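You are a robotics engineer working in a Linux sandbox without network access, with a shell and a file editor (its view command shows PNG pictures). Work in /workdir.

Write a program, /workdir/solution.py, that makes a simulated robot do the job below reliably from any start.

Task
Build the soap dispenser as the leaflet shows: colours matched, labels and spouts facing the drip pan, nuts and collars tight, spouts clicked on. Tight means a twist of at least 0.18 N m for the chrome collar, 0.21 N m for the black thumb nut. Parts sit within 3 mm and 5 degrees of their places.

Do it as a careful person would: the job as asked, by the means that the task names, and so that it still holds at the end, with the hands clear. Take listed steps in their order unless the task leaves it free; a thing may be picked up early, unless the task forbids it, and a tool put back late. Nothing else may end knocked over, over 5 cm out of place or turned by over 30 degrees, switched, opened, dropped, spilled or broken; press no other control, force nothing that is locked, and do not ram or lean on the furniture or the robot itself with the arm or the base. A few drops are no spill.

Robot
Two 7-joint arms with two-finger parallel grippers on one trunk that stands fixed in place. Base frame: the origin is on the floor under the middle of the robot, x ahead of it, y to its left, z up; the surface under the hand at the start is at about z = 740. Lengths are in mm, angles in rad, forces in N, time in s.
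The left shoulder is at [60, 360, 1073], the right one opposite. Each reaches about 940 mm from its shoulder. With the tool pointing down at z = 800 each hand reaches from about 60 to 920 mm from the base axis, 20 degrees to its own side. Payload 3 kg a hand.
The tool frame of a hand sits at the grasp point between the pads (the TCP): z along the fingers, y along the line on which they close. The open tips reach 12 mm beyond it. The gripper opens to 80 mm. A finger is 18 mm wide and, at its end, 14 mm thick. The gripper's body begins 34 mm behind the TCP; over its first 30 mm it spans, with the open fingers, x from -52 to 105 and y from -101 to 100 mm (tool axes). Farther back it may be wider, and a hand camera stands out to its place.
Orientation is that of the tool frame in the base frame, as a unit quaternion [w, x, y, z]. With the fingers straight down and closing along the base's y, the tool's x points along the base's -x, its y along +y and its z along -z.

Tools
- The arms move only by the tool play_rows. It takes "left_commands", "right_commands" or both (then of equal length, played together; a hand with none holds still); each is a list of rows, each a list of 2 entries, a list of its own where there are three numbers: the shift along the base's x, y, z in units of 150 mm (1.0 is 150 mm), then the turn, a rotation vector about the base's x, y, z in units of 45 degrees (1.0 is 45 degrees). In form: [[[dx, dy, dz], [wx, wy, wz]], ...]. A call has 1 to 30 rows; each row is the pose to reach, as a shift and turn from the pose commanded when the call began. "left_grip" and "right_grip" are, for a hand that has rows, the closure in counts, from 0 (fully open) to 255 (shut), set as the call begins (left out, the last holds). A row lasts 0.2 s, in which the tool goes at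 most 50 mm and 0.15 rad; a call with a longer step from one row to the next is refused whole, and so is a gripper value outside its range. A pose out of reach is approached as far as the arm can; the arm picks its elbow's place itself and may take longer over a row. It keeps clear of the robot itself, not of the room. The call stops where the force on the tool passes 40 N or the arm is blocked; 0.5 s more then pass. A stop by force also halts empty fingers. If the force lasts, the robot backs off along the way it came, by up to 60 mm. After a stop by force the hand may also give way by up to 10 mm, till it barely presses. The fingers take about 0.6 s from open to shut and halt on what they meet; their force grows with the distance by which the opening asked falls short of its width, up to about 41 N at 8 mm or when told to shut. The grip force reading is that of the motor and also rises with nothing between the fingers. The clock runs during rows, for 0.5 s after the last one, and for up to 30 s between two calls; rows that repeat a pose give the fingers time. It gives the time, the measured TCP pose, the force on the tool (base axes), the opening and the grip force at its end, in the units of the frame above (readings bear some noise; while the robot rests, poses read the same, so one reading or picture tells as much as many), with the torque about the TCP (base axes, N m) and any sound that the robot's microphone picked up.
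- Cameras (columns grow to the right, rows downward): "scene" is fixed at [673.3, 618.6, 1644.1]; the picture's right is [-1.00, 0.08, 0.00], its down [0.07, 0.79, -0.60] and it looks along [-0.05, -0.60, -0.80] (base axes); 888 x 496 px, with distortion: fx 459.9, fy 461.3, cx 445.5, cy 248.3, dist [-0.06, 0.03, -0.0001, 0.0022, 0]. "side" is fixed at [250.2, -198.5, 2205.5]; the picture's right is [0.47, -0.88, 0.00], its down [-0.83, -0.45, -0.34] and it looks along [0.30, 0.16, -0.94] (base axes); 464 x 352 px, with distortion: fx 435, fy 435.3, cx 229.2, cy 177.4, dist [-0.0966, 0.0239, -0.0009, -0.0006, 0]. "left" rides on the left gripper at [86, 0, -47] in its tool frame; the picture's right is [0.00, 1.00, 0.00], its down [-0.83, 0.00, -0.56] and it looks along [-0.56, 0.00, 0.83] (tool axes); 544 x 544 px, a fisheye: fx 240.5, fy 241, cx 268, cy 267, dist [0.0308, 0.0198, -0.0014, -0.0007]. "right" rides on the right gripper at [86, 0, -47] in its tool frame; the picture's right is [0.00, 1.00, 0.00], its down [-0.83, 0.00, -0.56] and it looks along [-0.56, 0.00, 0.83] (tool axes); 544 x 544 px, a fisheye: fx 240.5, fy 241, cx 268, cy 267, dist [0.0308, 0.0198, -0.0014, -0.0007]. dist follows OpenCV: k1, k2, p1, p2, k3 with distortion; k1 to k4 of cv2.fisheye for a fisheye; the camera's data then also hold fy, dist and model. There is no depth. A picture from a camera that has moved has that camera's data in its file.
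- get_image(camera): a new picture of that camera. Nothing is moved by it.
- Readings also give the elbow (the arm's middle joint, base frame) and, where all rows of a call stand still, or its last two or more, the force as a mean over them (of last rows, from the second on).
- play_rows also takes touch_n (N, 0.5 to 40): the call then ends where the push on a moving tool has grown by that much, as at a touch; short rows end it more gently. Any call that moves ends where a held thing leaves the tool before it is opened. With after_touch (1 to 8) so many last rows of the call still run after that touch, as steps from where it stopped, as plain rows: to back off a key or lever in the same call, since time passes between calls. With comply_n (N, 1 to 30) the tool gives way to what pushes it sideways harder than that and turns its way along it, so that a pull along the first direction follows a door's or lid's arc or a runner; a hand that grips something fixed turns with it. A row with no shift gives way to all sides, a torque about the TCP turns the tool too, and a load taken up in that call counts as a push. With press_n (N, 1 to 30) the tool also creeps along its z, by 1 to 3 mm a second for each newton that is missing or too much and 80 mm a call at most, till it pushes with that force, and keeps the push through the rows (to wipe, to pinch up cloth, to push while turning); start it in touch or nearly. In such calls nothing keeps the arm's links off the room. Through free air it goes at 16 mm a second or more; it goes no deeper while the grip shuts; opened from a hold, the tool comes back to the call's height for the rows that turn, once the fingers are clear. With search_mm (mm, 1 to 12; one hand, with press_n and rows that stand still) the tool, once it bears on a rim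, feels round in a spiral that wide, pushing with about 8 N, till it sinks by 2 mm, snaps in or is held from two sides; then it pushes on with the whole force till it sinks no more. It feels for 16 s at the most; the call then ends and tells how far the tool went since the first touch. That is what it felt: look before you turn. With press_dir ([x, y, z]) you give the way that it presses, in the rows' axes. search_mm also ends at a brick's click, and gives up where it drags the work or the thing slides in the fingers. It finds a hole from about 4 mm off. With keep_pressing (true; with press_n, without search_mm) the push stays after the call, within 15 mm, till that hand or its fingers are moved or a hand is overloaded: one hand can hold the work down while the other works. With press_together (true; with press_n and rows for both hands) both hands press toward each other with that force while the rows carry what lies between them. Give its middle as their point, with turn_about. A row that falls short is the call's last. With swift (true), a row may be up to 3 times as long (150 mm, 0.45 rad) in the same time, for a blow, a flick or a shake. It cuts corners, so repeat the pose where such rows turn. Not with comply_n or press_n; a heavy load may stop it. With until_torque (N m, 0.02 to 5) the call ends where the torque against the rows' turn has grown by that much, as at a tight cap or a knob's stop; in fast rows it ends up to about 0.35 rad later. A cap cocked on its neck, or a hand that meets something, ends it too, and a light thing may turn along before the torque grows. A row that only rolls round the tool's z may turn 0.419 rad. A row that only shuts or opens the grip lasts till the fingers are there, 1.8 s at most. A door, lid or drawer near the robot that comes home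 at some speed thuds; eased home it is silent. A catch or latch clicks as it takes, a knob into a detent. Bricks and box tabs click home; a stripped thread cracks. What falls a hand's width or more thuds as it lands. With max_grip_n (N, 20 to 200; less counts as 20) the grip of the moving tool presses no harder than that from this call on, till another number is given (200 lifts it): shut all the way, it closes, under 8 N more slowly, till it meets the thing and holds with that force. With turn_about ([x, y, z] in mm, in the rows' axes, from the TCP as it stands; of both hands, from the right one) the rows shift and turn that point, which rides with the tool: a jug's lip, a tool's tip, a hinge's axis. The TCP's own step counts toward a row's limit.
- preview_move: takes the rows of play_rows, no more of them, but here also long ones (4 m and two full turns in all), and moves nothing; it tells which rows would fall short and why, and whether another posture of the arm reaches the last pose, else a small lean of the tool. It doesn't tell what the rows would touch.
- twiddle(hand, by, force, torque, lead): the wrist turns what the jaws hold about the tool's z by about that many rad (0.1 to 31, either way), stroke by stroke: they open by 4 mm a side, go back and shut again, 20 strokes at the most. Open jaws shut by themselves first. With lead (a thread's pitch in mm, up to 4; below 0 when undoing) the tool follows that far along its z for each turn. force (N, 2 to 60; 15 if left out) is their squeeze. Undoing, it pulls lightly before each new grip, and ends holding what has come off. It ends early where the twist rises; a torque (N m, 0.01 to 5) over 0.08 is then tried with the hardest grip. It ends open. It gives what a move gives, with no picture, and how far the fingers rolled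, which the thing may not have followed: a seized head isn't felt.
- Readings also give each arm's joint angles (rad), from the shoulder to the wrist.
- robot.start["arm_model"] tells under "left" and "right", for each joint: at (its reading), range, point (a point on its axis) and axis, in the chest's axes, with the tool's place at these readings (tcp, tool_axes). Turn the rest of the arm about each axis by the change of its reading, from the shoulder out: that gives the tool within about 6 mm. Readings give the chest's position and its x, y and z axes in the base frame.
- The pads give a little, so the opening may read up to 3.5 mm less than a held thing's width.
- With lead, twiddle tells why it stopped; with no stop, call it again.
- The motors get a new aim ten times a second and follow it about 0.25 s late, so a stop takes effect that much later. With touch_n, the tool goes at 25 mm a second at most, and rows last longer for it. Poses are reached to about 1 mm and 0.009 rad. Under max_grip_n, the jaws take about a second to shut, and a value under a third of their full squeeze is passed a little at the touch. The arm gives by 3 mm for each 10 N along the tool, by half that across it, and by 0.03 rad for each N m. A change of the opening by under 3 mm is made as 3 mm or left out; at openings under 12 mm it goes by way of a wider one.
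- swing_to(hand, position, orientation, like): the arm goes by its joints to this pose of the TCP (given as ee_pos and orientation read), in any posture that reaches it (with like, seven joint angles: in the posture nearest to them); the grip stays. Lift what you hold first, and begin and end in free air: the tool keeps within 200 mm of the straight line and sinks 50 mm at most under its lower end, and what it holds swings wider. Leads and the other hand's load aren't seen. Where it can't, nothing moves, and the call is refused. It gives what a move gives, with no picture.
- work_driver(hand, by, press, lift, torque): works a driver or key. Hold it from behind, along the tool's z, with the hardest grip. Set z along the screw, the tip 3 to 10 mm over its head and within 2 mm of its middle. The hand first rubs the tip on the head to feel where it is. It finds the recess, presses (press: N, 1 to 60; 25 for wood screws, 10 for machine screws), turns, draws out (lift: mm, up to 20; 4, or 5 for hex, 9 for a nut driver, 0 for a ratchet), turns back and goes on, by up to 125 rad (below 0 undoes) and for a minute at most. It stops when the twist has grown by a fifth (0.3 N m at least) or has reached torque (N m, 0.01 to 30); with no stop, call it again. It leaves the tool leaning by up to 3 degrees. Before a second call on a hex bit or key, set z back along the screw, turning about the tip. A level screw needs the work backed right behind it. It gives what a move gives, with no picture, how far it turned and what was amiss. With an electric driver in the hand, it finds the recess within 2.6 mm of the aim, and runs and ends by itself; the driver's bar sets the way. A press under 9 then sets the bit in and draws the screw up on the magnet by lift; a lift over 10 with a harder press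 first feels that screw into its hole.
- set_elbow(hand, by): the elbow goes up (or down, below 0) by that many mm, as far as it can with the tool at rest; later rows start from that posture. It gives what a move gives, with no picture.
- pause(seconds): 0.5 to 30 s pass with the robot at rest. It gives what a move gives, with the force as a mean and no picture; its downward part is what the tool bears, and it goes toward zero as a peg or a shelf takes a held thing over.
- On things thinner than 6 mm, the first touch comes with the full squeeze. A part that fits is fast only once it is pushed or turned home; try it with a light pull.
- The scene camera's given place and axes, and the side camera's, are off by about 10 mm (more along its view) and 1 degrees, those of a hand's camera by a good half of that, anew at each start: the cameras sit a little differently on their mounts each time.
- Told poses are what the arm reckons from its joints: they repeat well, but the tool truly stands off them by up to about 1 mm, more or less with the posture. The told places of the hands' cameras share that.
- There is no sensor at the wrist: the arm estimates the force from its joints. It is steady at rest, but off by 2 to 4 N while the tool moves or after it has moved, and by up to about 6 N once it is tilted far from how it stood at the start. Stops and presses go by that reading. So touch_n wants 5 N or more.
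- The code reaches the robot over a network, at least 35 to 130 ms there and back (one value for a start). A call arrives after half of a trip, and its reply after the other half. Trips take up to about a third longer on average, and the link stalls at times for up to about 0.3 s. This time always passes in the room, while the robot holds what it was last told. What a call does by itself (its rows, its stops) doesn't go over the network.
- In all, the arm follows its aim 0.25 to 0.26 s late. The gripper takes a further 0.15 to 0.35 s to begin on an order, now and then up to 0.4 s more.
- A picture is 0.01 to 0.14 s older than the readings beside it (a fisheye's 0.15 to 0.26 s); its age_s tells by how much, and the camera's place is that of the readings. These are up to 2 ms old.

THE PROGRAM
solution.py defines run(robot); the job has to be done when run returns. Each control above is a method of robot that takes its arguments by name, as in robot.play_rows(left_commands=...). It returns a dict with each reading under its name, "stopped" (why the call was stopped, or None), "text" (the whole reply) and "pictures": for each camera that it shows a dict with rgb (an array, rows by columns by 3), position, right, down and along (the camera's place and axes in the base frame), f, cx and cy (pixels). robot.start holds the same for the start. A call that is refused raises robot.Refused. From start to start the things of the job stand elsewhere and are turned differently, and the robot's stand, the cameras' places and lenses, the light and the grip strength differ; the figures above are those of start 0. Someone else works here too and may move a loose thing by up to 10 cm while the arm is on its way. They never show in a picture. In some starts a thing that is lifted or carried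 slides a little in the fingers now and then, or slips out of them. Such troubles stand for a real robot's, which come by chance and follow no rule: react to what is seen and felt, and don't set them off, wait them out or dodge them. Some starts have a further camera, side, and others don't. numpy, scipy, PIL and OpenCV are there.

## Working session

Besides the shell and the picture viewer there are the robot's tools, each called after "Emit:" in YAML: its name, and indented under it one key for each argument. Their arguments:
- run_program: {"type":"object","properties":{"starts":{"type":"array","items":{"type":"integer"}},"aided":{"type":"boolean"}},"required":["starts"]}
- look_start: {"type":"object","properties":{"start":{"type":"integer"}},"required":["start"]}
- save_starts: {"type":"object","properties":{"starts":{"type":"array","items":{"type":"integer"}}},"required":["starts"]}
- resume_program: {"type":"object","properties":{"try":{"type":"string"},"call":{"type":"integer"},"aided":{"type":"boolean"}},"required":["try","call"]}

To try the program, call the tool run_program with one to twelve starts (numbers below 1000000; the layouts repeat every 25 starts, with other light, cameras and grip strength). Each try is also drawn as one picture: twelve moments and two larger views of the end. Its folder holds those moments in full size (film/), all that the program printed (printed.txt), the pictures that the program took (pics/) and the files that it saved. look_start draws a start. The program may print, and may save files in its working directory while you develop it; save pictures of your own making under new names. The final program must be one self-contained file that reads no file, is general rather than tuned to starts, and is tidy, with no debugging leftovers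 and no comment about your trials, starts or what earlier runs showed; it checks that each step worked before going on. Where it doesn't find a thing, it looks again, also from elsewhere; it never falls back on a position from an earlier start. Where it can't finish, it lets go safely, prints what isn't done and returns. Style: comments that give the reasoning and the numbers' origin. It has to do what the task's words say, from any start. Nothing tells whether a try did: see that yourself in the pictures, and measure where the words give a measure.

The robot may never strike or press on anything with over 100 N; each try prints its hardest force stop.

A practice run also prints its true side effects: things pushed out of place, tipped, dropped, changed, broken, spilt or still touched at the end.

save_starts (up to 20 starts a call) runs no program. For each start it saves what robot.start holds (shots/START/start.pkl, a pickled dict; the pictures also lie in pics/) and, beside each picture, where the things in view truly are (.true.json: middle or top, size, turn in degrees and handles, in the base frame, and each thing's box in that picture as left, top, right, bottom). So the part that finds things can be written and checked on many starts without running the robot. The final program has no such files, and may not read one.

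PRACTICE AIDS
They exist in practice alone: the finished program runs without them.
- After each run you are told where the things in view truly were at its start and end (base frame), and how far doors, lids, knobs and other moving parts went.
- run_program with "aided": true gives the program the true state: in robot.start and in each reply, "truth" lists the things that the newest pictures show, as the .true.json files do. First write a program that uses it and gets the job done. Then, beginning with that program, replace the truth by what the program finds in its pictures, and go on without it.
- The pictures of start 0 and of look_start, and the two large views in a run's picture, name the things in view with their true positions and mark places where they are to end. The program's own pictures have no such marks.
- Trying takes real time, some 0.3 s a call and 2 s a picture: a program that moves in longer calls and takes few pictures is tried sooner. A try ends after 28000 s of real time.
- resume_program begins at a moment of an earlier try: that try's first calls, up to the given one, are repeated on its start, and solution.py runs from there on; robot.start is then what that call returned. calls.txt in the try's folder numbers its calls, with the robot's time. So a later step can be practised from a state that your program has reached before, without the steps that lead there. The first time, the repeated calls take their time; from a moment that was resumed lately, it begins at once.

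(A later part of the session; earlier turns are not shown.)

Emit:
run_program:
  starts: [12,13,14,15,16,17,18,19,20,21,22,23]
  aided: true

```text
start 12: the program ran to its end; ended at 55 s after 35 calls; force stops 0; side effects: none; picture: runs/014_start12/film.png
truly, at the start (base frame, mm): white drip pan middle [602.0, -149.0, 755.0], turned -93.0 degrees; steel grid middle [855.0, -511.0, 756.0], turned 175.0 degrees; green flask middle [853.0, 170.0, 803.0], turned -90.0 degrees; green name tile middle [628.0, 235.0, 762.0], turned -90.0 degrees; white pump middle [858.0, -340.0, 812.0], turned -90.0 degrees; orange flask middle [853.0, 245.0, 803.0], turned -90.0 degrees; orange name tile middle [628.0, 95.0, 762.0], turned -90.0 degrees; white pump middle [858.0, -395.0, 812.0], turned -90.0 degrees; purple flask middle [944.0, 180.0, 799.0], turned 59.0 degrees; purple name tile middle [628.0, 165.0, 762.0], turned -90.0 degrees; white pump middle [858.0, -450.0, 812.0], turned -90.0 degrees; steel locking bar middle [871.0, -110.0, 762.0], turned -90.0 degrees; chrome collar middle [762.0, 204.0, 757.0], turned 62.0 degrees; green spout middle [718.0, -494.0, 759.0], turned -19.0 degrees; chrome collar middle [702.0, 253.0, 757.0], turned -89.0 degrees; orange spout middle [651.0, -328.0, 759.0], turned -115.0 degrees
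truly, at the end (base frame, mm): white drip pan middle [602.0, -149.0, 755.0], turned -93.0 degrees; steel grid middle [855.0, -511.0, 756.0], turned 175.0 degrees; green flask middle [853.0, 170.0, 803.0], turned -90.0 degrees; green name tile middle [628.0, 235.0, 762.0], turned -90.0 degrees; white pump middle [858.0, -340.0, 812.0], turned -90.0 degrees; orange flask middle [853.0, 245.0, 803.0], turned -90.0 degrees; orange name tile middle [628.0, 95.0, 762.0], turned -90.0 degrees; white pump middle [858.0, -395.0, 812.0], turned -90.0 degrees; purple flask middle [944.0, 180.0, 799.0], turned 59.0 degrees; purple name tile middle [628.0, 165.0, 762.0], turned -90.0 degrees; white pump middle [858.0, -450.0, 812.0], turned -90.0 degrees; steel locking bar middle [871.0, -110.0, 762.0], turned -90.0 degrees; chrome collar middle [762.0, 204.0, 757.0], turned 62.0 degrees; green spout middle [718.0, -494.0, 759.0], turned -19.0 degrees; chrome collar middle [702.0, 253.0, 757.0], turned -89.0 degrees; orange spout middle [651.0, -328.0, 759.0], turned -115.0 degrees

start 13: the program ran to its end; ended at 55 s after 35 calls; force stops 0; side effects: none; picture: runs/014_start13/film.png
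truly, at the start (base frame, mm): white drip pan middle [623.0, -10.0, 755.0], turned -90.0 degrees; steel grid middle [645.0, -393.0, 758.0], turned -167.0 degrees; green flask middle [836.0, 202.0, 803.0], turned -151.0 degrees; green name tile middle [628.0, 335.0, 762.0], turned -90.0 degrees; white pump middle [858.0, -240.0, 812.0], turned -90.0 degrees; orange flask middle [845.0, 281.0, 803.0], turned -158.0 degrees; orange name tile middle [628.0, 195.0, 762.0], turned -90.0 degrees; white pump middle [858.0, -295.0, 812.0], turned -90.0 degrees; purple flask middle [941.0, 314.0, 799.0], turned -29.0 degrees; purple name tile middle [628.0, 265.0, 762.0], turned -90.0 degrees; white pump middle [858.0, -350.0, 812.0], turned -90.0 degrees; steel locking bar middle [871.0, -10.0, 762.0], turned -90.0 degrees; chrome collar middle [583.0, 267.0, 756.0], turned 108.0 degrees; green spout middle [728.0, -492.0, 751.0], turned -17.0 degrees; chrome collar middle [750.0, 276.0, 757.0], turned 172.0 degrees; orange spout middle [731.0, -212.0, 759.0], turned 126.0 degrees
truly, at the end (base frame, mm): white drip pan middle [623.0, -10.0, 755.0], turned -90.0 degrees; steel grid middle [645.0, -393.0, 758.0], turned -167.0 degrees; green flask middle [836.0, 202.0, 803.0], turned -151.0 degrees; green name tile middle [628.0, 335.0, 762.0], turned -90.0 degrees; white pump middle [858.0, -240.0, 812.0], turned -90.0 degrees; orange flask middle [845.0, 281.0, 803.0], turned -158.0 degrees; orange name tile middle [628.0, 195.0, 762.0], turned -90.0 degrees; white pump middle [858.0, -295.0, 812.0], turned -90.0 degrees; purple flask middle [941.0, 314.0, 799.0], turned -29.0 degrees; purple name tile middle [628.0, 265.0, 762.0], turned -90.0 degrees; white pump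 middle [858.0, -350.0, 812.0], turned -90.0 degrees; steel locking bar middle [871.0, -10.0, 762.0], turned -90.0 degrees; chrome collar middle [583.0, 267.0, 756.0], turned 108.0 degrees; green spout middle [728.0, -492.0, 751.0], turned -17.0 degrees; chrome collar middle [750.0, 276.0, 757.0], turned 172.0 degrees; orange spout middle [731.0, -212.0, 759.0], turned 126.0 degrees

start 14: the program ran to its end; ended at 53 s after 35 calls; force stops 0; side effects: none; picture: runs/014_start14/film.png
truly, at the start (base frame, mm): white drip pan middle [634.0, -10.0, 755.0], turned -91.0 degrees; steel grid middle [631.0, -290.0, 758.0], turned 86.0 degrees; green flask middle [610.0, 367.0, 795.0], turned -67.0 degrees; green name tile middle [628.0, 285.0, 762.0], turned -90.0 degrees; white pump middle [858.0, -290.0, 812.0], turned -90.0 degrees; orange flask middle [898.0, 291.0, 803.0], turned -136.0 degrees; orange name tile middle [628.0, 145.0, 762.0], turned -90.0 degrees; white pump middle [858.0, -345.0, 812.0], turned -90.0 degrees; purple flask middle [865.0, 133.0, 803.0], turned -166.0 degrees; purple name tile middle [628.0, 215.0, 762.0], turned -90.0 degrees; white pump middle [858.0, -400.0, 812.0], turned -90.0 degrees; steel locking bar middle [871.0, -60.0, 762.0], turned -90.0 degrees; chrome collar middle [708.0, 214.0, 757.0], turned 56.0 degrees; green spout middle [772.0, -502.0, 751.0], turned 167.0 degrees; chrome collar middle [790.0, 212.0, 757.0], turned -78.0 degrees; orange spout middle [803.0, -289.0, 759.0], turned -1.0 degrees
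truly, at the end (base frame, mm): white drip pan middle [634.0, -10.0, 755.0], turned -91.0 degrees; steel grid middle [631.0, -290.0, 758.0], turned 86.0 degrees; green flask middle [610.0, 367.0, 795.0], turned -67.0 degrees; green name tile middle [628.0, 285.0, 762.0], turned -90.0 degrees; white pump middle [858.0, -290.0, 812.0], turned -90.0 degrees; orange flask middle [898.0, 291.0, 803.0], turned -136.0 degrees; orange name tile middle [628.0, 145.0, 762.0], turned -90.0 degrees; white pump middle [858.0, -345.0, 812.0], turned -90.0 degrees; purple flask middle [865.0, 133.0, 803.0], turned -166.0 degrees; purple name tile middle [628.0, 215.0, 762.0], turned -90.0 degrees; white pump middle [858.0, -400.0, 812.0], turned -90.0 degrees; steel locking bar middle [871.0, -60.0, 762.0], turned -90.0 degrees; chrome collar middle [708.0, 214.0, 757.0], turned 56.0 degrees; green spout middle [772.0, -502.0, 751.0], turned 167.0 degrees; chrome collar middle [790.0, 212.0, 757.0], turned -78.0 degrees; orange spout middle [803.0, -289.0, 759.0], turned -1.0 degrees

start 15: the program ran to its end; ended at 54 s after 35 calls; force stops 0; side effects: none; picture: runs/014_start15/film.png
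truly, at the start (base frame, mm): white drip pan middle [621.0, -55.0, 755.0], turned 83.0 degrees; steel grid middle [611.0, -440.0, 758.0], turned -100.0 degrees; green flask middle [673.0, 121.0, 803.0], turned 167.0 degrees; green name tile middle [628.0, 235.0, 762.0], turned -90.0 degrees; white pump middle [858.0, -340.0, 812.0], turned -90.0 degrees; orange flask middle [735.0, 234.0, 803.0], turned -82.0 degrees; orange name tile middle [628.0, 95.0, 762.0], turned -90.0 degrees; white pump middle [858.0, -395.0, 812.0], turned -90.0 degrees; purple flask middle [883.0, 97.0, 803.0], turned -163.0 degrees; purple name tile middle [628.0, 165.0, 762.0], turned -90.0 degrees; white pump middle [858.0, -450.0, 812.0], turned -90.0 degrees; steel locking bar middle [871.0, -110.0, 762.0], turned -90.0 degrees; chrome collar middle [590.0, 165.0, 757.0], turned -149.0 degrees; green spout middle [815.0, -534.0, 751.0], turned 92.0 degrees; chrome collar middle [673.0, 257.0, 757.0], turned -91.0 degrees; orange spout middle [788.0, -325.0, 759.0], turned 151.0 degrees
truly, at the end (base frame, mm): white drip pan middle [621.0, -55.0, 755.0], turned 83.0 degrees; steel grid middle [611.0, -440.0, 758.0], turned -100.0 degrees; green flask middle [673.0, 121.0, 803.0], turned 167.0 degrees; green name tile middle [628.0, 235.0, 762.0], turned -90.0 degrees; white pump middle [858.0, -340.0, 812.0], turned -90.0 degrees; orange flask middle [735.0, 234.0, 803.0], turned -82.0 degrees; orange name tile middle [628.0, 95.0, 762.0], turned -90.0 degrees; white pump middle [858.0, -395.0, 812.0], turned -90.0 degrees; purple flask middle [883.0, 97.0, 803.0], turned -163.0 degrees; purple name tile middle [628.0, 165.0, 762.0], turned -90.0 degrees; white pump middle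 [858.0, -450.0, 812.0], turned -90.0 degrees; steel locking bar middle [871.0, -110.0, 762.0], turned -90.0 degrees; chrome collar middle [590.0, 165.0, 757.0], turned -149.0 degrees; green spout middle [815.0, -534.0, 751.0], turned 92.0 degrees; chrome collar middle [673.0, 257.0, 757.0], turned -91.0 degrees; orange spout middle [788.0, -325.0, 759.0], turned 151.0 degrees

start 16: the program ran to its end; ended at 53 s after 35 calls; force stops 0; side effects: none; picture: runs/014_start16/film.png
truly, at the start (base frame, mm): white drip pan middle [623.0, -60.0, 755.0], turned -90.0 degrees; steel grid middle [658.0, -363.0, 758.0], turned 91.0 degrees; green flask middle [786.0, 165.0, 803.0], turned -94.0 degrees; green name tile middle [628.0, 285.0, 762.0], turned -90.0 degrees; white pump middle [858.0, -290.0, 812.0], turned -90.0 degrees; orange flask middle [692.0, 286.0, 803.0], turned 18.0 degrees; orange name tile middle [628.0, 145.0, 762.0], turned -90.0 degrees; white pump middle [858.0, -345.0, 812.0], turned -90.0 degrees; purple flask middle [939.0, 312.0, 799.0], turned 37.0 degrees; purple name tile middle [628.0, 215.0, 762.0], turned -90.0 degrees; white pump middle [858.0, -400.0, 812.0], turned -90.0 degrees; steel locking bar middle [871.0, -60.0, 762.0], turned -90.0 degrees; chrome collar middle [878.0, 150.0, 757.0], turned 55.0 degrees; green spout middle [806.0, -442.0, 764.0], turned 174.0 degrees; chrome collar middle [704.0, 360.0, 749.0], turned -12.0 degrees; orange spout middle [788.0, -269.0, 759.0], turned -89.0 degrees
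truly, at the end (base frame, mm): white drip pan middle [623.0, -60.0, 755.0], turned -90.0 degrees; steel grid middle [658.0, -363.0, 758.0], turned 91.0 degrees; green flask middle [786.0, 165.0, 803.0], turned -94.0 degrees; green name tile middle [628.0, 285.0, 762.0], turned -90.0 degrees; white pump middle [858.0, -290.0, 812.0], turned -90.0 degrees; orange flask middle [692.0, 286.0, 803.0], turned 18.0 degrees; orange name tile middle [628.0, 145.0, 762.0], turned -90.0 degrees; white pump middle [858.0, -345.0, 812.0], turned -90.0 degrees; purple flask middle [939.0, 312.0, 799.0], turned 37.0 degrees; purple name tile middle [628.0, 215.0, 762.0], turned -90.0 degrees; white pump middle [858.0, -400.0, 812.0], turned -90.0 degrees; steel locking bar middle [871.0, -60.0, 762.0], turned -90.0 degrees; chrome collar middle [878.0, 150.0, 757.0], turned 55.0 degrees; green spout middle [806.0, -442.0, 764.0], turned 174.0 degrees; chrome collar middle [704.0, 360.0, 749.0], turned -12.0 degrees; orange spout middle [788.0, -269.0, 759.0], turned -89.0 degrees

start 17: the program ran to its end; ended at 54 s after 35 calls; force stops 0; side effects: none; picture: runs/014_start17/film.png
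truly, at the start (base frame, mm): white drip pan middle [617.0, -26.0, 755.0], turned 86.0 degrees; steel grid middle [677.0, -446.0, 758.0], turned 101.0 degrees; green flask middle [681.0, 213.0, 803.0], turned 68.0 degrees; green name tile middle [628.0, 285.0, 762.0], turned -90.0 degrees; white pump middle [858.0, -290.0, 812.0], turned -90.0 degrees; orange flask middle [682.0, 303.0, 803.0], turned 83.0 degrees; orange name tile middle [628.0, 145.0, 762.0], turned -90.0 degrees; white pump middle [858.0, -345.0, 812.0], turned -90.0 degrees; purple flask middle [942.0, 256.0, 799.0], turned -144.0 degrees; purple name tile middle [628.0, 215.0, 762.0], turned -90.0 degrees; white pump middle [858.0, -400.0, 812.0], turned -90.0 degrees; steel locking bar middle [871.0, -60.0, 762.0], turned -90.0 degrees; chrome collar middle [589.0, 148.0, 757.0], turned -79.0 degrees; green spout middle [834.0, -502.0, 751.0], turned -14.0 degrees; chrome collar middle [770.0, 264.0, 757.0], turned 18.0 degrees; orange spout middle [750.0, -275.0, 759.0], turned -90.0 degrees
truly, at the end (base frame, mm): white drip pan middle [617.0, -26.0, 755.0], turned 86.0 degrees; steel grid middle [677.0, -446.0, 758.0], turned 101.0 degrees; green flask middle [681.0, 213.0, 803.0], turned 68.0 degrees; green name tile middle [628.0, 285.0, 762.0], turned -90.0 degrees; white pump middle [858.0, -290.0, 812.0], turned -90.0 degrees; orange flask middle [682.0, 303.0, 803.0], turned 83.0 degrees; orange name tile middle [628.0, 145.0, 762.0], turned -90.0 degrees; white pump middle [858.0, -345.0, 812.0], turned -90.0 degrees; purple flask middle [942.0, 256.0, 799.0], turned -144.0 degrees; purple name tile middle [628.0, 215.0, 762.0], turned -90.0 degrees; white pump middle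 [858.0, -400.0, 812.0], turned -90.0 degrees; steel locking bar middle [871.0, -60.0, 762.0], turned -90.0 degrees; chrome collar middle [589.0, 148.0, 757.0], turned -79.0 degrees; green spout middle [834.0, -502.0, 751.0], turned -14.0 degrees; chrome collar middle [770.0, 264.0, 757.0], turned 18.0 degrees; orange spout middle [750.0, -275.0, 759.0], turned -90.0 degrees

start 18: the program ran to its end; ended at 53 s after 35 calls; force stops 0; side effects: none; picture: runs/014_start18/film.png
truly, at the start (base frame, mm): white drip pan middle [607.0, -160.0, 755.0], turned 75.0 degrees; steel grid middle [649.0, -387.0, 758.0], turned 179.0 degrees; green flask middle [796.0, 158.0, 803.0], turned 14.0 degrees; green name tile middle [628.0, 235.0, 762.0], turned -90.0 degrees; white pump middle [858.0, -340.0, 812.0], turned -90.0 degrees; orange flask middle [885.0, 237.0, 803.0], turned -173.0 degrees; orange name tile middle [628.0, 95.0, 762.0], turned -90.0 degrees; white pump middle [858.0, -395.0, 812.0], turned -90.0 degrees; purple flask middle [882.0, 94.0, 803.0], turned 51.0 degrees; purple name tile middle [628.0, 165.0, 762.0], turned -90.0 degrees; white pump middle [858.0, -450.0, 812.0], turned -90.0 degrees; steel locking bar middle [871.0, -110.0, 762.0], turned -90.0 degrees; chrome collar middle [700.0, 276.0, 757.0], turned 108.0 degrees; green spout middle [651.0, -486.0, 759.0], turned -90.0 degrees; chrome collar middle [762.0, 286.0, 755.0], turned 88.0 degrees; orange spout middle [750.0, -325.0, 759.0], turned -90.0 degrees
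truly, at the end (base frame, mm): white drip pan middle [607.0, -160.0, 755.0], turned 75.0 degrees; steel grid middle [649.0, -387.0, 758.0], turned 179.0 degrees; green flask middle [796.0, 158.0, 803.0], turned 14.0 degrees; green name tile middle [628.0, 235.0, 762.0], turned -90.0 degrees; white pump middle [858.0, -340.0, 812.0], turned -90.0 degrees; orange flask middle [885.0, 237.0, 803.0], turned -173.0 degrees; orange name tile middle [628.0, 95.0, 762.0], turned -90.0 degrees; white pump middle [858.0, -395.0, 812.0], turned -90.0 degrees; purple flask middle [882.0, 94.0, 803.0], turned 51.0 degrees; purple name tile middle [628.0, 165.0, 762.0], turned -90.0 degrees; white pump middle [858.0, -450.0, 812.0], turned -90.0 degrees; steel locking bar middle [871.0, -110.0, 762.0], turned -90.0 degrees; chrome collar middle [700.0, 276.0, 757.0], turned 108.0 degrees; green spout middle [651.0, -486.0, 759.0], turned -90.0 degrees; chrome collar middle [762.0, 286.0, 755.0], turned 88.0 degrees; orange spout middle [750.0, -325.0, 759.0], turned -90.0 degrees

start 19: the program ran to its end; ended at 55 s after 35 calls; force stops 0; side effects: none; picture: runs/014_start19/film.png
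truly, at the start (base frame, mm): white drip pan middle [623.0, -160.0, 755.0], turned -90.0 degrees; steel grid middle [613.0, -374.0, 758.0], turned 67.0 degrees; green flask middle [698.0, 165.0, 803.0], turned 39.0 degrees; green name tile middle [628.0, 185.0, 762.0], turned -90.0 degrees; white pump middle [858.0, -390.0, 812.0], turned -90.0 degrees; orange flask middle [697.0, 73.0, 803.0], turned 98.0 degrees; orange name tile middle [628.0, 45.0, 762.0], turned -90.0 degrees; white pump middle [858.0, -445.0, 812.0], turned -90.0 degrees; purple flask middle [802.0, 38.0, 803.0], turned -33.0 degrees; purple name tile middle [628.0, 115.0, 762.0], turned -90.0 degrees; white pump middle [858.0, -500.0, 812.0], turned -90.0 degrees; steel locking bar middle [871.0, -160.0, 762.0], turned -90.0 degrees; chrome collar middle [619.0, 255.0, 749.0], turned 153.0 degrees; green spout middle [782.0, -533.0, 759.0], turned -126.0 degrees; chrome collar middle [830.0, 183.0, 757.0], turned 44.0 degrees; orange spout middle [714.0, -356.0, 759.0], turned -132.0 degrees
truly, at the end (base frame, mm): white drip pan middle [623.0, -160.0, 755.0], turned -90.0 degrees; steel grid middle [613.0, -374.0, 758.0], turned 67.0 degrees; green flask middle [698.0, 165.0, 803.0], turned 39.0 degrees; green name tile middle [628.0, 185.0, 762.0], turned -90.0 degrees; white pump middle [858.0, -390.0, 812.0], turned -90.0 degrees; orange flask middle [697.0, 73.0, 803.0], turned 98.0 degrees; orange name tile middle [628.0, 45.0, 762.0], turned -90.0 degrees; white pump middle [858.0, -445.0, 812.0], turned -90.0 degrees; purple flask middle [802.0, 38.0, 803.0], turned -33.0 degrees; purple name tile middle [628.0, 115.0, 762.0], turned -90.0 degrees; white pump middle [858.0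, -500.0, 812.0], turned -90.0 degrees; steel locking bar middle [871.0, -160.0, 762.0], turned -90.0 degrees; chrome collar middle [619.0, 255.0, 749.0], turned 153.0 degrees; green spout middle [782.0, -533.0, 759.0], turned -126.0 degrees; chrome collar middle [830.0, 183.0, 757.0], turned 44.0 degrees; orange spout middle [714.0, -356.0, 759.0], turned -132.0 degrees

start 20: the program ran to its end; ended at 55 s after 35 calls; force stops 0; side effects: none; picture: runs/014_start20/film.png
truly, at the start (base frame, mm): white drip pan middle [623.0, 40.0, 755.0], turned -90.0 degrees; steel grid middle [628.0, -220.0, 758.0], turned -90.0 degrees; green flask middle [853.0, 320.0, 803.0], turned -90.0 degrees; green name tile middle [628.0, 385.0, 762.0], turned -90.0 degrees; white pump middle [858.0, -190.0, 812.0], turned -90.0 degrees; orange flask middle [880.0, 387.0, 803.0], turned 110.0 degrees; orange name tile middle [628.0, 245.0, 762.0], turned -90.0 degrees; white pump middle [858.0, -245.0, 812.0], turned -90.0 degrees; purple flask middle [853.0, 245.0, 803.0], turned -90.0 degrees; purple name tile middle [628.0, 315.0, 762.0], turned -90.0 degrees; white pump middle [858.0, -300.0, 812.0], turned -90.0 degrees; steel locking bar middle [871.0, 40.0, 762.0], turned -90.0 degrees; chrome collar middle [778.0, 302.0, 757.0], turned -16.0 degrees; green spout middle [676.0, -371.0, 751.0], turned 168.0 degrees; chrome collar middle [708.0, 406.0, 757.0], turned -30.0 degrees; orange spout middle [752.0, -169.0, 759.0], turned 70.0 degrees
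truly, at the end (base frame, mm): white drip pan middle [623.0, 40.0, 755.0], turned -90.0 degrees; steel grid middle [628.0, -220.0, 758.0], turned -90.0 degrees; green flask middle [853.0, 320.0, 803.0], turned -90.0 degrees; green name tile middle [628.0, 385.0, 762.0], turned -90.0 degrees; white pump middle [858.0, -190.0, 812.0], turned -90.0 degrees; orange flask middle [880.0, 387.0, 803.0], turned 110.0 degrees; orange name tile middle [628.0, 245.0, 762.0], turned -90.0 degrees; white pump middle [858.0, -245.0, 812.0], turned -90.0 degrees; purple flask middle [853.0, 245.0, 803.0], turned -90.0 degrees; purple name tile middle [628.0, 315.0, 762.0], turned -90.0 degrees; white pump middle [858.0, -300.0, 812.0], turned -90.0 degrees; steel locking bar middle [871.0, 40.0, 762.0], turned -90.0 degrees; chrome collar middle [778.0, 302.0, 757.0], turned -16.0 degrees; green spout middle [676.0, -371.0, 751.0], turned 168.0 degrees; chrome collar middle [708.0, 406.0, 757.0], turned -30.0 degrees; orange spout middle [752.0, -169.0, 759.0], turned 70.0 degrees

start 21: the program ran to its end; ended at 55 s after 35 calls; force stops 0; side effects: none; picture: runs/014_start21/film.png
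truly, at the start (base frame, mm): white drip pan middle [623.0, -60.0, 755.0], turned -90.0 degrees; steel grid middle [647.0, -311.0, 758.0], turned 87.0 degrees; green flask middle [886.0, 196.0, 803.0], turned -61.0 degrees; green name tile middle [628.0, 285.0, 762.0], turned -90.0 degrees; white pump middle [858.0, -290.0, 812.0], turned -90.0 degrees; orange flask middle [853.0, 295.0, 803.0], turned -90.0 degrees; orange name tile middle [628.0, 145.0, 762.0], turned -90.0 degrees; white pump middle [858.0, -345.0, 812.0], turned -90.0 degrees; purple flask middle [941.0, 279.0, 799.0], turned 151.0 degrees; purple name tile middle [628.0, 215.0, 762.0], turned -90.0 degrees; white pump middle [858.0, -400.0, 812.0], turned -90.0 degrees; steel locking bar middle [871.0, -60.0, 762.0], turned -90.0 degrees; chrome collar middle [746.0, 341.0, 754.0], turned -118.0 degrees; green spout middle [760.0, -513.0, 751.0], turned 68.0 degrees; chrome collar middle [751.0, 237.0, 757.0], turned 122.0 degrees; orange spout middle [856.0, -242.0, 759.0], turned 104.0 degrees
truly, at the end (base frame, mm): white drip pan middle [623.0, -60.0, 755.0], turned -90.0 degrees; steel grid middle [647.0, -311.0, 758.0], turned 87.0 degrees; green flask middle [886.0, 196.0, 803.0], turned -61.0 degrees; green name tile middle [628.0, 285.0, 762.0], turned -90.0 degrees; white pump middle [858.0, -290.0, 812.0], turned -90.0 degrees; orange flask middle [853.0, 295.0, 803.0], turned -90.0 degrees; orange name tile middle [628.0, 145.0, 762.0], turned -90.0 degrees; white pump middle [858.0, -345.0, 812.0], turned -90.0 degrees; purple flask middle [941.0, 279.0, 799.0], turned 151.0 degrees; purple name tile middle [628.0, 215.0, 762.0], turned -90.0 degrees; white pump middle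 [858.0, -400.0, 812.0], turned -90.0 degrees; steel locking bar middle [871.0, -60.0, 762.0], turned -90.0 degrees; chrome collar middle [746.0, 341.0, 754.0], turned -118.0 degrees; green spout middle [760.0, -513.0, 751.0], turned 68.0 degrees; chrome collar middle [751.0, 237.0, 757.0], turned 122.0 degrees; orange spout middle [856.0, -242.0, 759.0], turned 104.0 degrees

start 22: the program ran to its end; ended at 58 s after 35 calls; force stops 0; side effects: none; picture: runs/014_start22/film.png
truly, at the start (base frame, mm): white drip pan middle [623.0, 40.0, 755.0], turned -90.0 degrees; steel grid middle [635.0, -318.0, 758.0], turned -76.0 degrees; green flask middle [853.0, 320.0, 803.0], turned -90.0 degrees; green name tile middle [628.0, 385.0, 762.0], turned -90.0 degrees; white pump middle [858.0, -190.0, 812.0], turned -90.0 degrees; orange flask middle [801.0, 406.0, 803.0], turned -130.0 degrees; orange name tile middle [628.0, 245.0, 762.0], turned -90.0 degrees; white pump middle [858.0, -245.0, 812.0], turned -90.0 degrees; purple flask middle [853.0, 245.0, 803.0], turned -90.0 degrees; purple name tile middle [628.0, 315.0, 762.0], turned -90.0 degrees; white pump middle [858.0, -300.0, 812.0], turned -90.0 degrees; steel locking bar middle [871.0, 40.0, 762.0], turned -90.0 degrees; chrome collar middle [773.0, 250.0, 757.0], turned -90.0 degrees; green spout middle [739.0, -374.0, 751.0], turned 31.0 degrees; chrome collar middle [760.0, 312.0, 757.0], turned 52.0 degrees; orange spout middle [717.0, -183.0, 759.0], turned 96.0 degrees
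truly, at the end (base frame, mm): white drip pan middle [623.0, 40.0, 755.0], turned -90.0 degrees; steel grid middle [635.0, -318.0, 758.0], turned -76.0 degrees; green flask middle [853.0, 320.0, 803.0], turned -90.0 degrees; green name tile middle [628.0, 385.0, 762.0], turned -90.0 degrees; white pump middle [858.0, -190.0, 812.0], turned -90.0 degrees; orange flask middle [801.0, 406.0, 803.0], turned -130.0 degrees; orange name tile middle [628.0, 245.0, 762.0], turned -90.0 degrees; white pump middle [858.0, -245.0, 812.0], turned -90.0 degrees; purple flask middle [853.0, 245.0, 803.0], turned -90.0 degrees; purple name tile middle [628.0, 315.0, 762.0], turned -90.0 degrees; white pump middle [858.0, -300.0, 812.0], turned -90.0 degrees; steel locking bar middle [871.0, 40.0, 762.0], turned -90.0 degrees; chrome collar middle [773.0, 250.0, 757.0], turned -90.0 degrees; green spout middle [739.0, -374.0, 751.0], turned 31.0 degrees; chrome collar middle [760.0, 312.0, 757.0], turned 52.0 degrees; orange spout middle [717.0, -183.0, 759.0], turned 96.0 degrees

start 23: the program ran to its end; ended at 54 s after 35 calls; force stops 0; side effects: none; picture: runs/014_start23/film.png
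truly, at the start (base frame, mm): white drip pan middle [623.0, -60.0, 755.0], turned -90.0 degrees; steel grid middle [606.0, -421.0, 758.0], turned -107.0 degrees; green flask middle [853.0, 220.0, 803.0], turned -90.0 degrees; green name tile middle [628.0, 285.0, 762.0], turned -90.0 degrees; white pump middle [858.0, -290.0, 812.0], turned -90.0 degrees; orange flask middle [885.0, 316.0, 803.0], turned -113.0 degrees; orange name tile middle [628.0, 145.0, 762.0], turned -90.0 degrees; white pump middle [858.0, -345.0, 812.0], turned -90.0 degrees; purple flask middle [958.0, 236.0, 795.0], turned 14.0 degrees; purple name tile middle [628.0, 215.0, 762.0], turned -90.0 degrees; white pump middle [858.0, -400.0, 812.0], turned -90.0 degrees; steel locking bar middle [871.0, -60.0, 762.0], turned -90.0 degrees; chrome collar middle [773.0, 150.0, 757.0], turned -90.0 degrees; green spout middle [719.0, -454.0, 759.0], turned 6.0 degrees; chrome collar middle [671.0, 299.0, 757.0], turned -117.0 degrees; orange spout middle [708.0, -257.0, 759.0], turned -151.0 degrees
truly, at the end (base frame, mm): white drip pan middle [623.0, -60.0, 755.0], turned -90.0 degrees; steel grid middle [606.0, -421.0, 758.0], turned -107.0 degrees; green flask middle [853.0, 220.0, 803.0], turned -90.0 degrees; green name tile middle [628.0, 285.0, 762.0], turned -90.0 degrees; white pump middle [858.0, -290.0, 812.0], turned -90.0 degrees; orange flask middle [885.0, 316.0, 803.0], turned -113.0 degrees; orange name tile middle [628.0, 145.0, 762.0], turned -90.0 degrees; white pump middle [858.0, -345.0, 812.0], turned -90.0 degrees; purple flask middle [958.0, 236.0, 795.0], turned 14.0 degrees; purple name tile middle [628.0, 215.0, 762.0], turned -90.0 degrees; white pump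 middle [858.0, -400.0, 812.0], turned -90.0 degrees; steel locking bar middle [871.0, -60.0, 762.0], turned -90.0 degrees; chrome collar middle [773.0, 150.0, 757.0], turned -90.0 degrees; green spout middle [719.0, -454.0, 759.0], turned 6.0 degrees; chrome collar middle [671.0, 299.0, 757.0], turned -117.0 degrees; orange spout middle [708.0, -257.0, 759.0], turned -151.0 degrees
```

Emit:
run_program:
  starts: [24]
  aided: true

```text
start 24: the program ran to its end; ended at 55 s after 35 calls; force stops 0; side effects: none; picture: runs/015_start24/film.png
truly, at the start (base frame, mm): white drip pan middle [589.0, -59.0, 755.0], turned 89.0 degrees; steel grid middle [674.0, -347.0, 758.0], turned 158.0 degrees; green flask middle [705.0, 310.0, 803.0], turned 34.0 degrees; green name tile middle [628.0, 335.0, 762.0], turned -90.0 degrees; white pump middle [858.0, -240.0, 812.0], turned -90.0 degrees; orange flask middle [853.0, 345.0, 803.0], turned -90.0 degrees; orange name tile middle [628.0, 195.0, 762.0], turned -90.0 degrees; white pump middle [858.0, -295.0, 812.0], turned -90.0 degrees; purple flask middle [870.0, 184.0, 803.0], turned -165.0 degrees; purple name tile middle [628.0, 265.0, 762.0], turned -90.0 degrees; white pump middle [858.0, -350.0, 812.0], turned -90.0 degrees; steel locking bar middle [871.0, -10.0, 762.0], turned -90.0 degrees; chrome collar middle [773.0, 200.0, 757.0], turned -90.0 degrees; green spout middle [797.0, -415.0, 759.0], turned -1.0 degrees; chrome collar middle [792.0, 312.0, 757.0], turned -82.0 degrees; orange spout middle [789.0, -218.0, 759.0], turned -3.0 degrees
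truly, at the end (base frame, mm): white drip pan middle [589.0, -59.0, 755.0], turned 89.0 degrees; steel grid middle [674.0, -347.0, 758.0], turned 158.0 degrees; green flask middle [705.0, 310.0, 803.0], turned 34.0 degrees; green name tile middle [628.0, 335.0, 762.0], turned -90.0 degrees; white pump middle [858.0, -240.0, 812.0], turned -90.0 degrees; orange flask middle [853.0, 345.0, 803.0], turned -90.0 degrees; orange name tile middle [628.0, 195.0, 762.0], turned -90.0 degrees; white pump middle [858.0, -295.0, 812.0], turned -90.0 degrees; purple flask middle [870.0, 184.0, 803.0], turned -165.0 degrees; purple name tile middle [628.0, 265.0, 762.0], turned -90.0 degrees; white pump middle [858.0, -350.0, 812.0], turned -90.0 degrees; steel locking bar middle [871.0, -10.0, 762.0], turned -90.0 degrees; chrome collar middle [773.0, 200.0, 757.0], turned -90.0 degrees; green spout middle [797.0, -415.0, 759.0], turned -1.0 degrees; chrome collar middle [792.0, 312.0, 757.0], turned -82.0 degrees; orange spout middle [789.0, -218.0, 759.0], turned -3.0 degrees
```

```bash
cd /workdir && ls && cat src/10_geometry.py
```

```text
arm0.py
ba.py
dev
e1.py
e2.py
e3.py
e4.py
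e5.py
e6.py
e7.py
e8.py
e8h.py
e9.py
he0.pkl
he0_l.npy
he0_r.npy
lib0.py
meas1.py
meas2.py
mont.py
ortho.py
pics
q.py
rect.py
runs
sheet.py
shots
solution.py
src
start0
tl.py
tr.py
v
vis0.py
xp.py
import itertools

import cv2
import numpy as np
from scipy import ndimage
from scipy.spatial.transform import Rotation

# --------------------------------------------------------------------------------------------
# Geometry. Lengths are in mm, angles in degrees unless said otherwise; a pose is a 4 x 4 matrix.
# --------------------------------------------------------------------------------------------

X, Y, Z = np.eye(3)


def unit(v):
    v = np.asarray(v, float)
    return v / (np.linalg.norm(v, axis=-1, keepdims=True) + 1e-12)


def pose(position=(0, 0, 0), axes=np.eye(3)):
    T = np.eye(4)
    T[:3, :3], T[:3, 3] = axes, position
    return T


def shift(*by):
    return pose(by if len(by) == 3 else by[0])


def turn(axis, degrees):
    return pose(axes=Rotation.from_rotvec(unit(axis) * np.radians(degrees)).as_matrix())


def inverse(T):
    return pose(-T[:3, :3].T @ T[:3, 3], T[:3, :3].T)


def place(T, points):
    return np.asarray(points, float) @ T[:3, :3].T + T[:3, 3]


def about(point, T):
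    """The motion T, with its turn taken about a point instead of the origin."""
    return shift(point) @ T @ shift(-np.asarray(point, float))


def screw(step):
    """The pose for a shift (mm) and a rotation vector (rad), given as six numbers."""
    return pose(step[:3], Rotation.from_rotvec(step[3:6]).as_matrix())


def rotation_vector(T):
    return Rotation.from_matrix(T[:3, :3]).as_rotvec()


def angle_between(a, b):
    return np.degrees(np.arccos(np.clip(unit(a) @ unit(b), -1, 1)))


def swing(a, b):
    """The shortest turn that takes direction a to direction b."""
    axis = np.cross(a, b)
    if np.linalg.norm(axis) < 1e-9:
        axis = np.cross(a, X if abs(unit(a)[0]) < 0.9 else Y)
    return turn(axis, angle_between(a, b))


def apart(A, B):
    """How far two poses differ: (mm, degrees)."""
    return np.linalg.norm(A[:3, 3] - B[:3, 3]), np.degrees(np.linalg.norm(rotation_vector(inverse(A) @ B)))


def heading(v):
    return np.degrees(np.arctan2(v[1], v[0]))


def wrap(degrees):
    return (degrees + 180) % 360 - 180


class Solids:
    """Boxes and cylinders (round about their z). They hide things and stand in the hand's way."""

    def __init__(self, frames=(), halves=(), rounds=(), fillets=()):
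        self.frames = np.array(frames, float).reshape(-1, 4, 4)
        self.halves = np.array(halves, float).reshape(-1, 3)
        self.rounds = np.array(rounds, bool)
        self.fillets = np.array(fillets, float)

    def __add__(self, other):
        return Solids(*(np.concatenate([getattr(self, k), getattr(other, k)])
                        for k in ("frames", "halves", "rounds", "fillets")))

    def at(self, T):
        return Solids(T @ self.frames, self.halves, self.rounds, self.fillets)

    def only(self, keep):
        return Solids(self.frames[keep], self.halves[keep], self.rounds[keep], self.fillets[keep])

    def local(self, points):
        return (points[None] - self.frames[:, None, :3, 3]) @ self.frames[:, :3, :3]

    def distance(self, points):
        """For each point, the distance to the nearest solid; below 0 inside one."""
        if not len(self.frames) or not len(points):
            return np.full(len(points), 1e3)
        p = np.abs(self.local(points))
        q = p - self.halves[:, None]
        r = self.rounds
        q[r, :, 0] = np.hypot(p[r, :, 0], p[r, :, 1]) - self.halves[r, :1]
        q[r, :, 1] = -1e3
        outside = np.sqrt((np.maximum(q, 0) ** 2).sum(-1))
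        return (outside + np.minimum(q.max(-1), 0)).min(0)

    def hide(self, points, eye, grow=0.0):
        """Which of the points cannot be seen from the eye."""
        if not len(self.frames) or not len(points):
            return np.zeros(len(points), bool)
        # Only solids near the bundle of sight lines need the exact test.
        middle = points.mean(0)
        to_eye = eye - middle
        centres = self.frames[:, :3, 3] - middle
        along = np.clip(centres @ to_eye / (to_eye @ to_eye), 0, 1)
        off = np.linalg.norm(centres - along[:, None] * to_eye, axis=1)
        spread = np.linalg.norm(points - middle, axis=1).max()
        s = self.only(off < spread + np.linalg.norm(self.halves, axis=1) + abs(grow))
        if not len(s.frames):
            return np.zeros(len(points), bool)
        # A solid shrinks by a little more than its fillet takes off a corner (0.3 r), so that it
        # does not hide its own edges.
        half = np.maximum(s.halves + grow - 0.2 - 0.32 * s.fillets[:, None], 0.05)[:, None]
        a = s.local(points)
        d = s.local(eye[None]) - a
        d[np.abs(d) < 1e-9] = 1e-9
        t0, t1 = (-half - a) / d, (half - a) / d
        enter, leave = np.minimum(t0, t1).max(-1), np.maximum(t0, t1).min(-1)
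        r = s.rounds
        if r.any():
            aa, dd = a[r, :, :2], d[r, :, :2]
            qa, qb = (dd * dd).sum(-1), (aa * dd).sum(-1)
            disc = qb * qb - qa * ((aa * aa).sum(-1) - half[r, :, 0] ** 2)
            root = np.sqrt(np.maximum(disc, 0))
            enter[r] = np.where(disc > 0, np.maximum(enter[r], (-qb - root) / qa), 2)
            leave[r] = np.minimum(leave[r], (-qb + root) / qa)
        return ((enter < leave) & (leave > 0) & (enter < 1)).any(0)

    def skin(self, spacing):
        """Points spread over the solids' surfaces."""
        out = []
        for frame, half, is_round in zip(self.frames, self.halves, self.rounds):
            axes = [np.linspace(-h, h, int(np.ceil(2 * h / spacing)) + 1) for h in half]
            if is_round:
                rings = [(half[0], z) for z in axes[2]]
                rings += [(r, z) for r in np.arange(0, half[0] - 1, spacing) for z in (-half[2], half[2])]
                for r, z in rings:
                    a = np.linspace(0, 2 * np.pi, int(2 * np.pi * r / spacing) + 4, endpoint=False)
                    out.append(place(frame, np.stack([r * np.cos(a), r * np.sin(a), z + 0 * a], 1)))
            else:
                p = np.stack(np.meshgrid(*axes), -1).reshape(-1, 3)
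                out.append(place(frame, p[(np.abs(p) > half - 1e-6).any(1)]))
        return np.concatenate(out) if out else np.zeros((0, 3))


class Shape:
    """A part's model: points along the edges that pictures show, and the solids it is made of.

    Each edge point has a tangent, the normals of the two faces that meet there, and a radius by
    which the edge is rounded. The side of a cylinder is its axis with that radius and no faces.
    """

    def __init__(self, spacing=2.5):
        self.spacing = spacing
        self.edges = np.zeros((0, 14))
        self.solids = Solids()

    def add(self, points, tangent, face1, face2, radius=0.0, crease=True):
        n = len(points)
        columns = [np.broadcast_to(c, (n, 3)) for c in (points, tangent, face1, face2)]
        self.edges = np.vstack([self.edges, np.column_stack(columns + [np.full(n, radius), np.full(n, crease)])])

    def line(self, a, b, face1, face2, radius=0.0, crease=True):
        a, b = np.array(a, float), np.array(b, float)
        n = max(1, int(np.linalg.norm(b - a) / self.spacing + 0.537))
        self.add(a + np.outer((np.arange(n) + 0.5) / n, b - a), unit(b - a), face1, face2, radius, crease)

    def ring(self, radius, z, up, outward=1, fillet=0.0, centre=(0, 0), crease=True):
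        """The rim of a cylinder's end (facing up or down), or of a hole in it (outward = -1)."""
        n = max(10, int(2 * np.pi * radius / self.spacing + 0.537))
        a = (np.arange(n) + 0.5) * 2 * np.pi / n
        out = np.stack([np.cos(a), np.sin(a), 0 * a], 1)
        self.add(out * (radius - outward * fillet) + [*centre, z - up * fillet], np.cross(Z, out),
                 outward * out, up * Z, fillet, crease)

    def block(self, low, high, fillet=0.0, frame=np.eye(4), is_round=False):
        low, high = np.array(low, float), np.array(high, float)
        self.solids += Solids([frame @ shift((low + high) / 2)], [(high - low) / 2], [is_round], [fillet])

    def box(self, low, high, fillet=0.0, frame=np.eye(4), crease=True, foot=True, solid=True):
        if solid:
            self.block(low, high, fillet, frame)
        inner = np.array([np.add(low, fillet), np.subtract(high, fillet)], float)
        for k, i, j in itertools.product(range(3), range(2), range(2)):
            u, v = (k + 1) % 3, (k + 2) % 3
            ends = inner.copy()
            ends[:, u], ends[:, v] = inner[i, u], inner[j, v]
            if foot or ends[1, 2] > inner[0, 2]:
                self.line(*place(frame, ends), (2 * i - 1) * frame[:3, u], (2 * j - 1) * frame[:3, v], fillet, crease)

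    def cylinder(self, radius, z0, z1, fillet=0.0, centre=(0, 0), ends=(-1, 1), sides=True):
        cx, cy = centre
        self.block((cx - radius, cy - radius, z0), (cx + radius, cy + radius, z1), fillet, is_round=True)
        for up in ends:
            self.ring(radius, z1 if up > 0 else z0, up, 1, fillet, centre)
        if sides:
            bottom, top = (cx, cy, z0 + fillet), (cx, cy, z1 - fillet)
            self.line(bottom, top, 0 * Z, 0 * Z, radius)
            self.line(top, bottom, 0 * Z, 0 * Z, radius)

    def contour(self, T, eye):
        """The edges that face the eye: points, tangents, outward normals, and which are outline."""
        e = self.edges
        points, tangent, face1, face2, radius = e[:, :3], e[:, 3:6], e[:, 6:9], e[:, 9:12], e[:, 12:13]
        sight = place(inverse(T), eye) - points
        across = sight - tangent * (sight * tangent).sum(1, keepdims=True)
        side = unit(np.cross(tangent, sight))
        both = face1 + face2
        side[(side * both).sum(1) < 0] *= -1
        front1, front2 = (face1 * sight).sum(1) > 0, (face2 * sight).sum(1) > 0
        outline = (front1 != front2) | ~both.any(1)
        # A rounded edge shows where the sight line grazes it.
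        sine = np.minimum(radius / np.linalg.norm(across, axis=1, keepdims=True), 0.9)
        grazed = side * np.sqrt(1 - sine ** 2) + unit(across) * sine
        points = points + radius * np.where(outline[:, None], grazed, unit(both))
        keep = outline | (front1 & front2 & (e[:, 13] > 0))
        R = T[:3, :3]
        return place(T, points[keep]), tangent[keep] @ R.T, side[keep] @ R.T, outline[keep], np.flatnonzero(keep)
```

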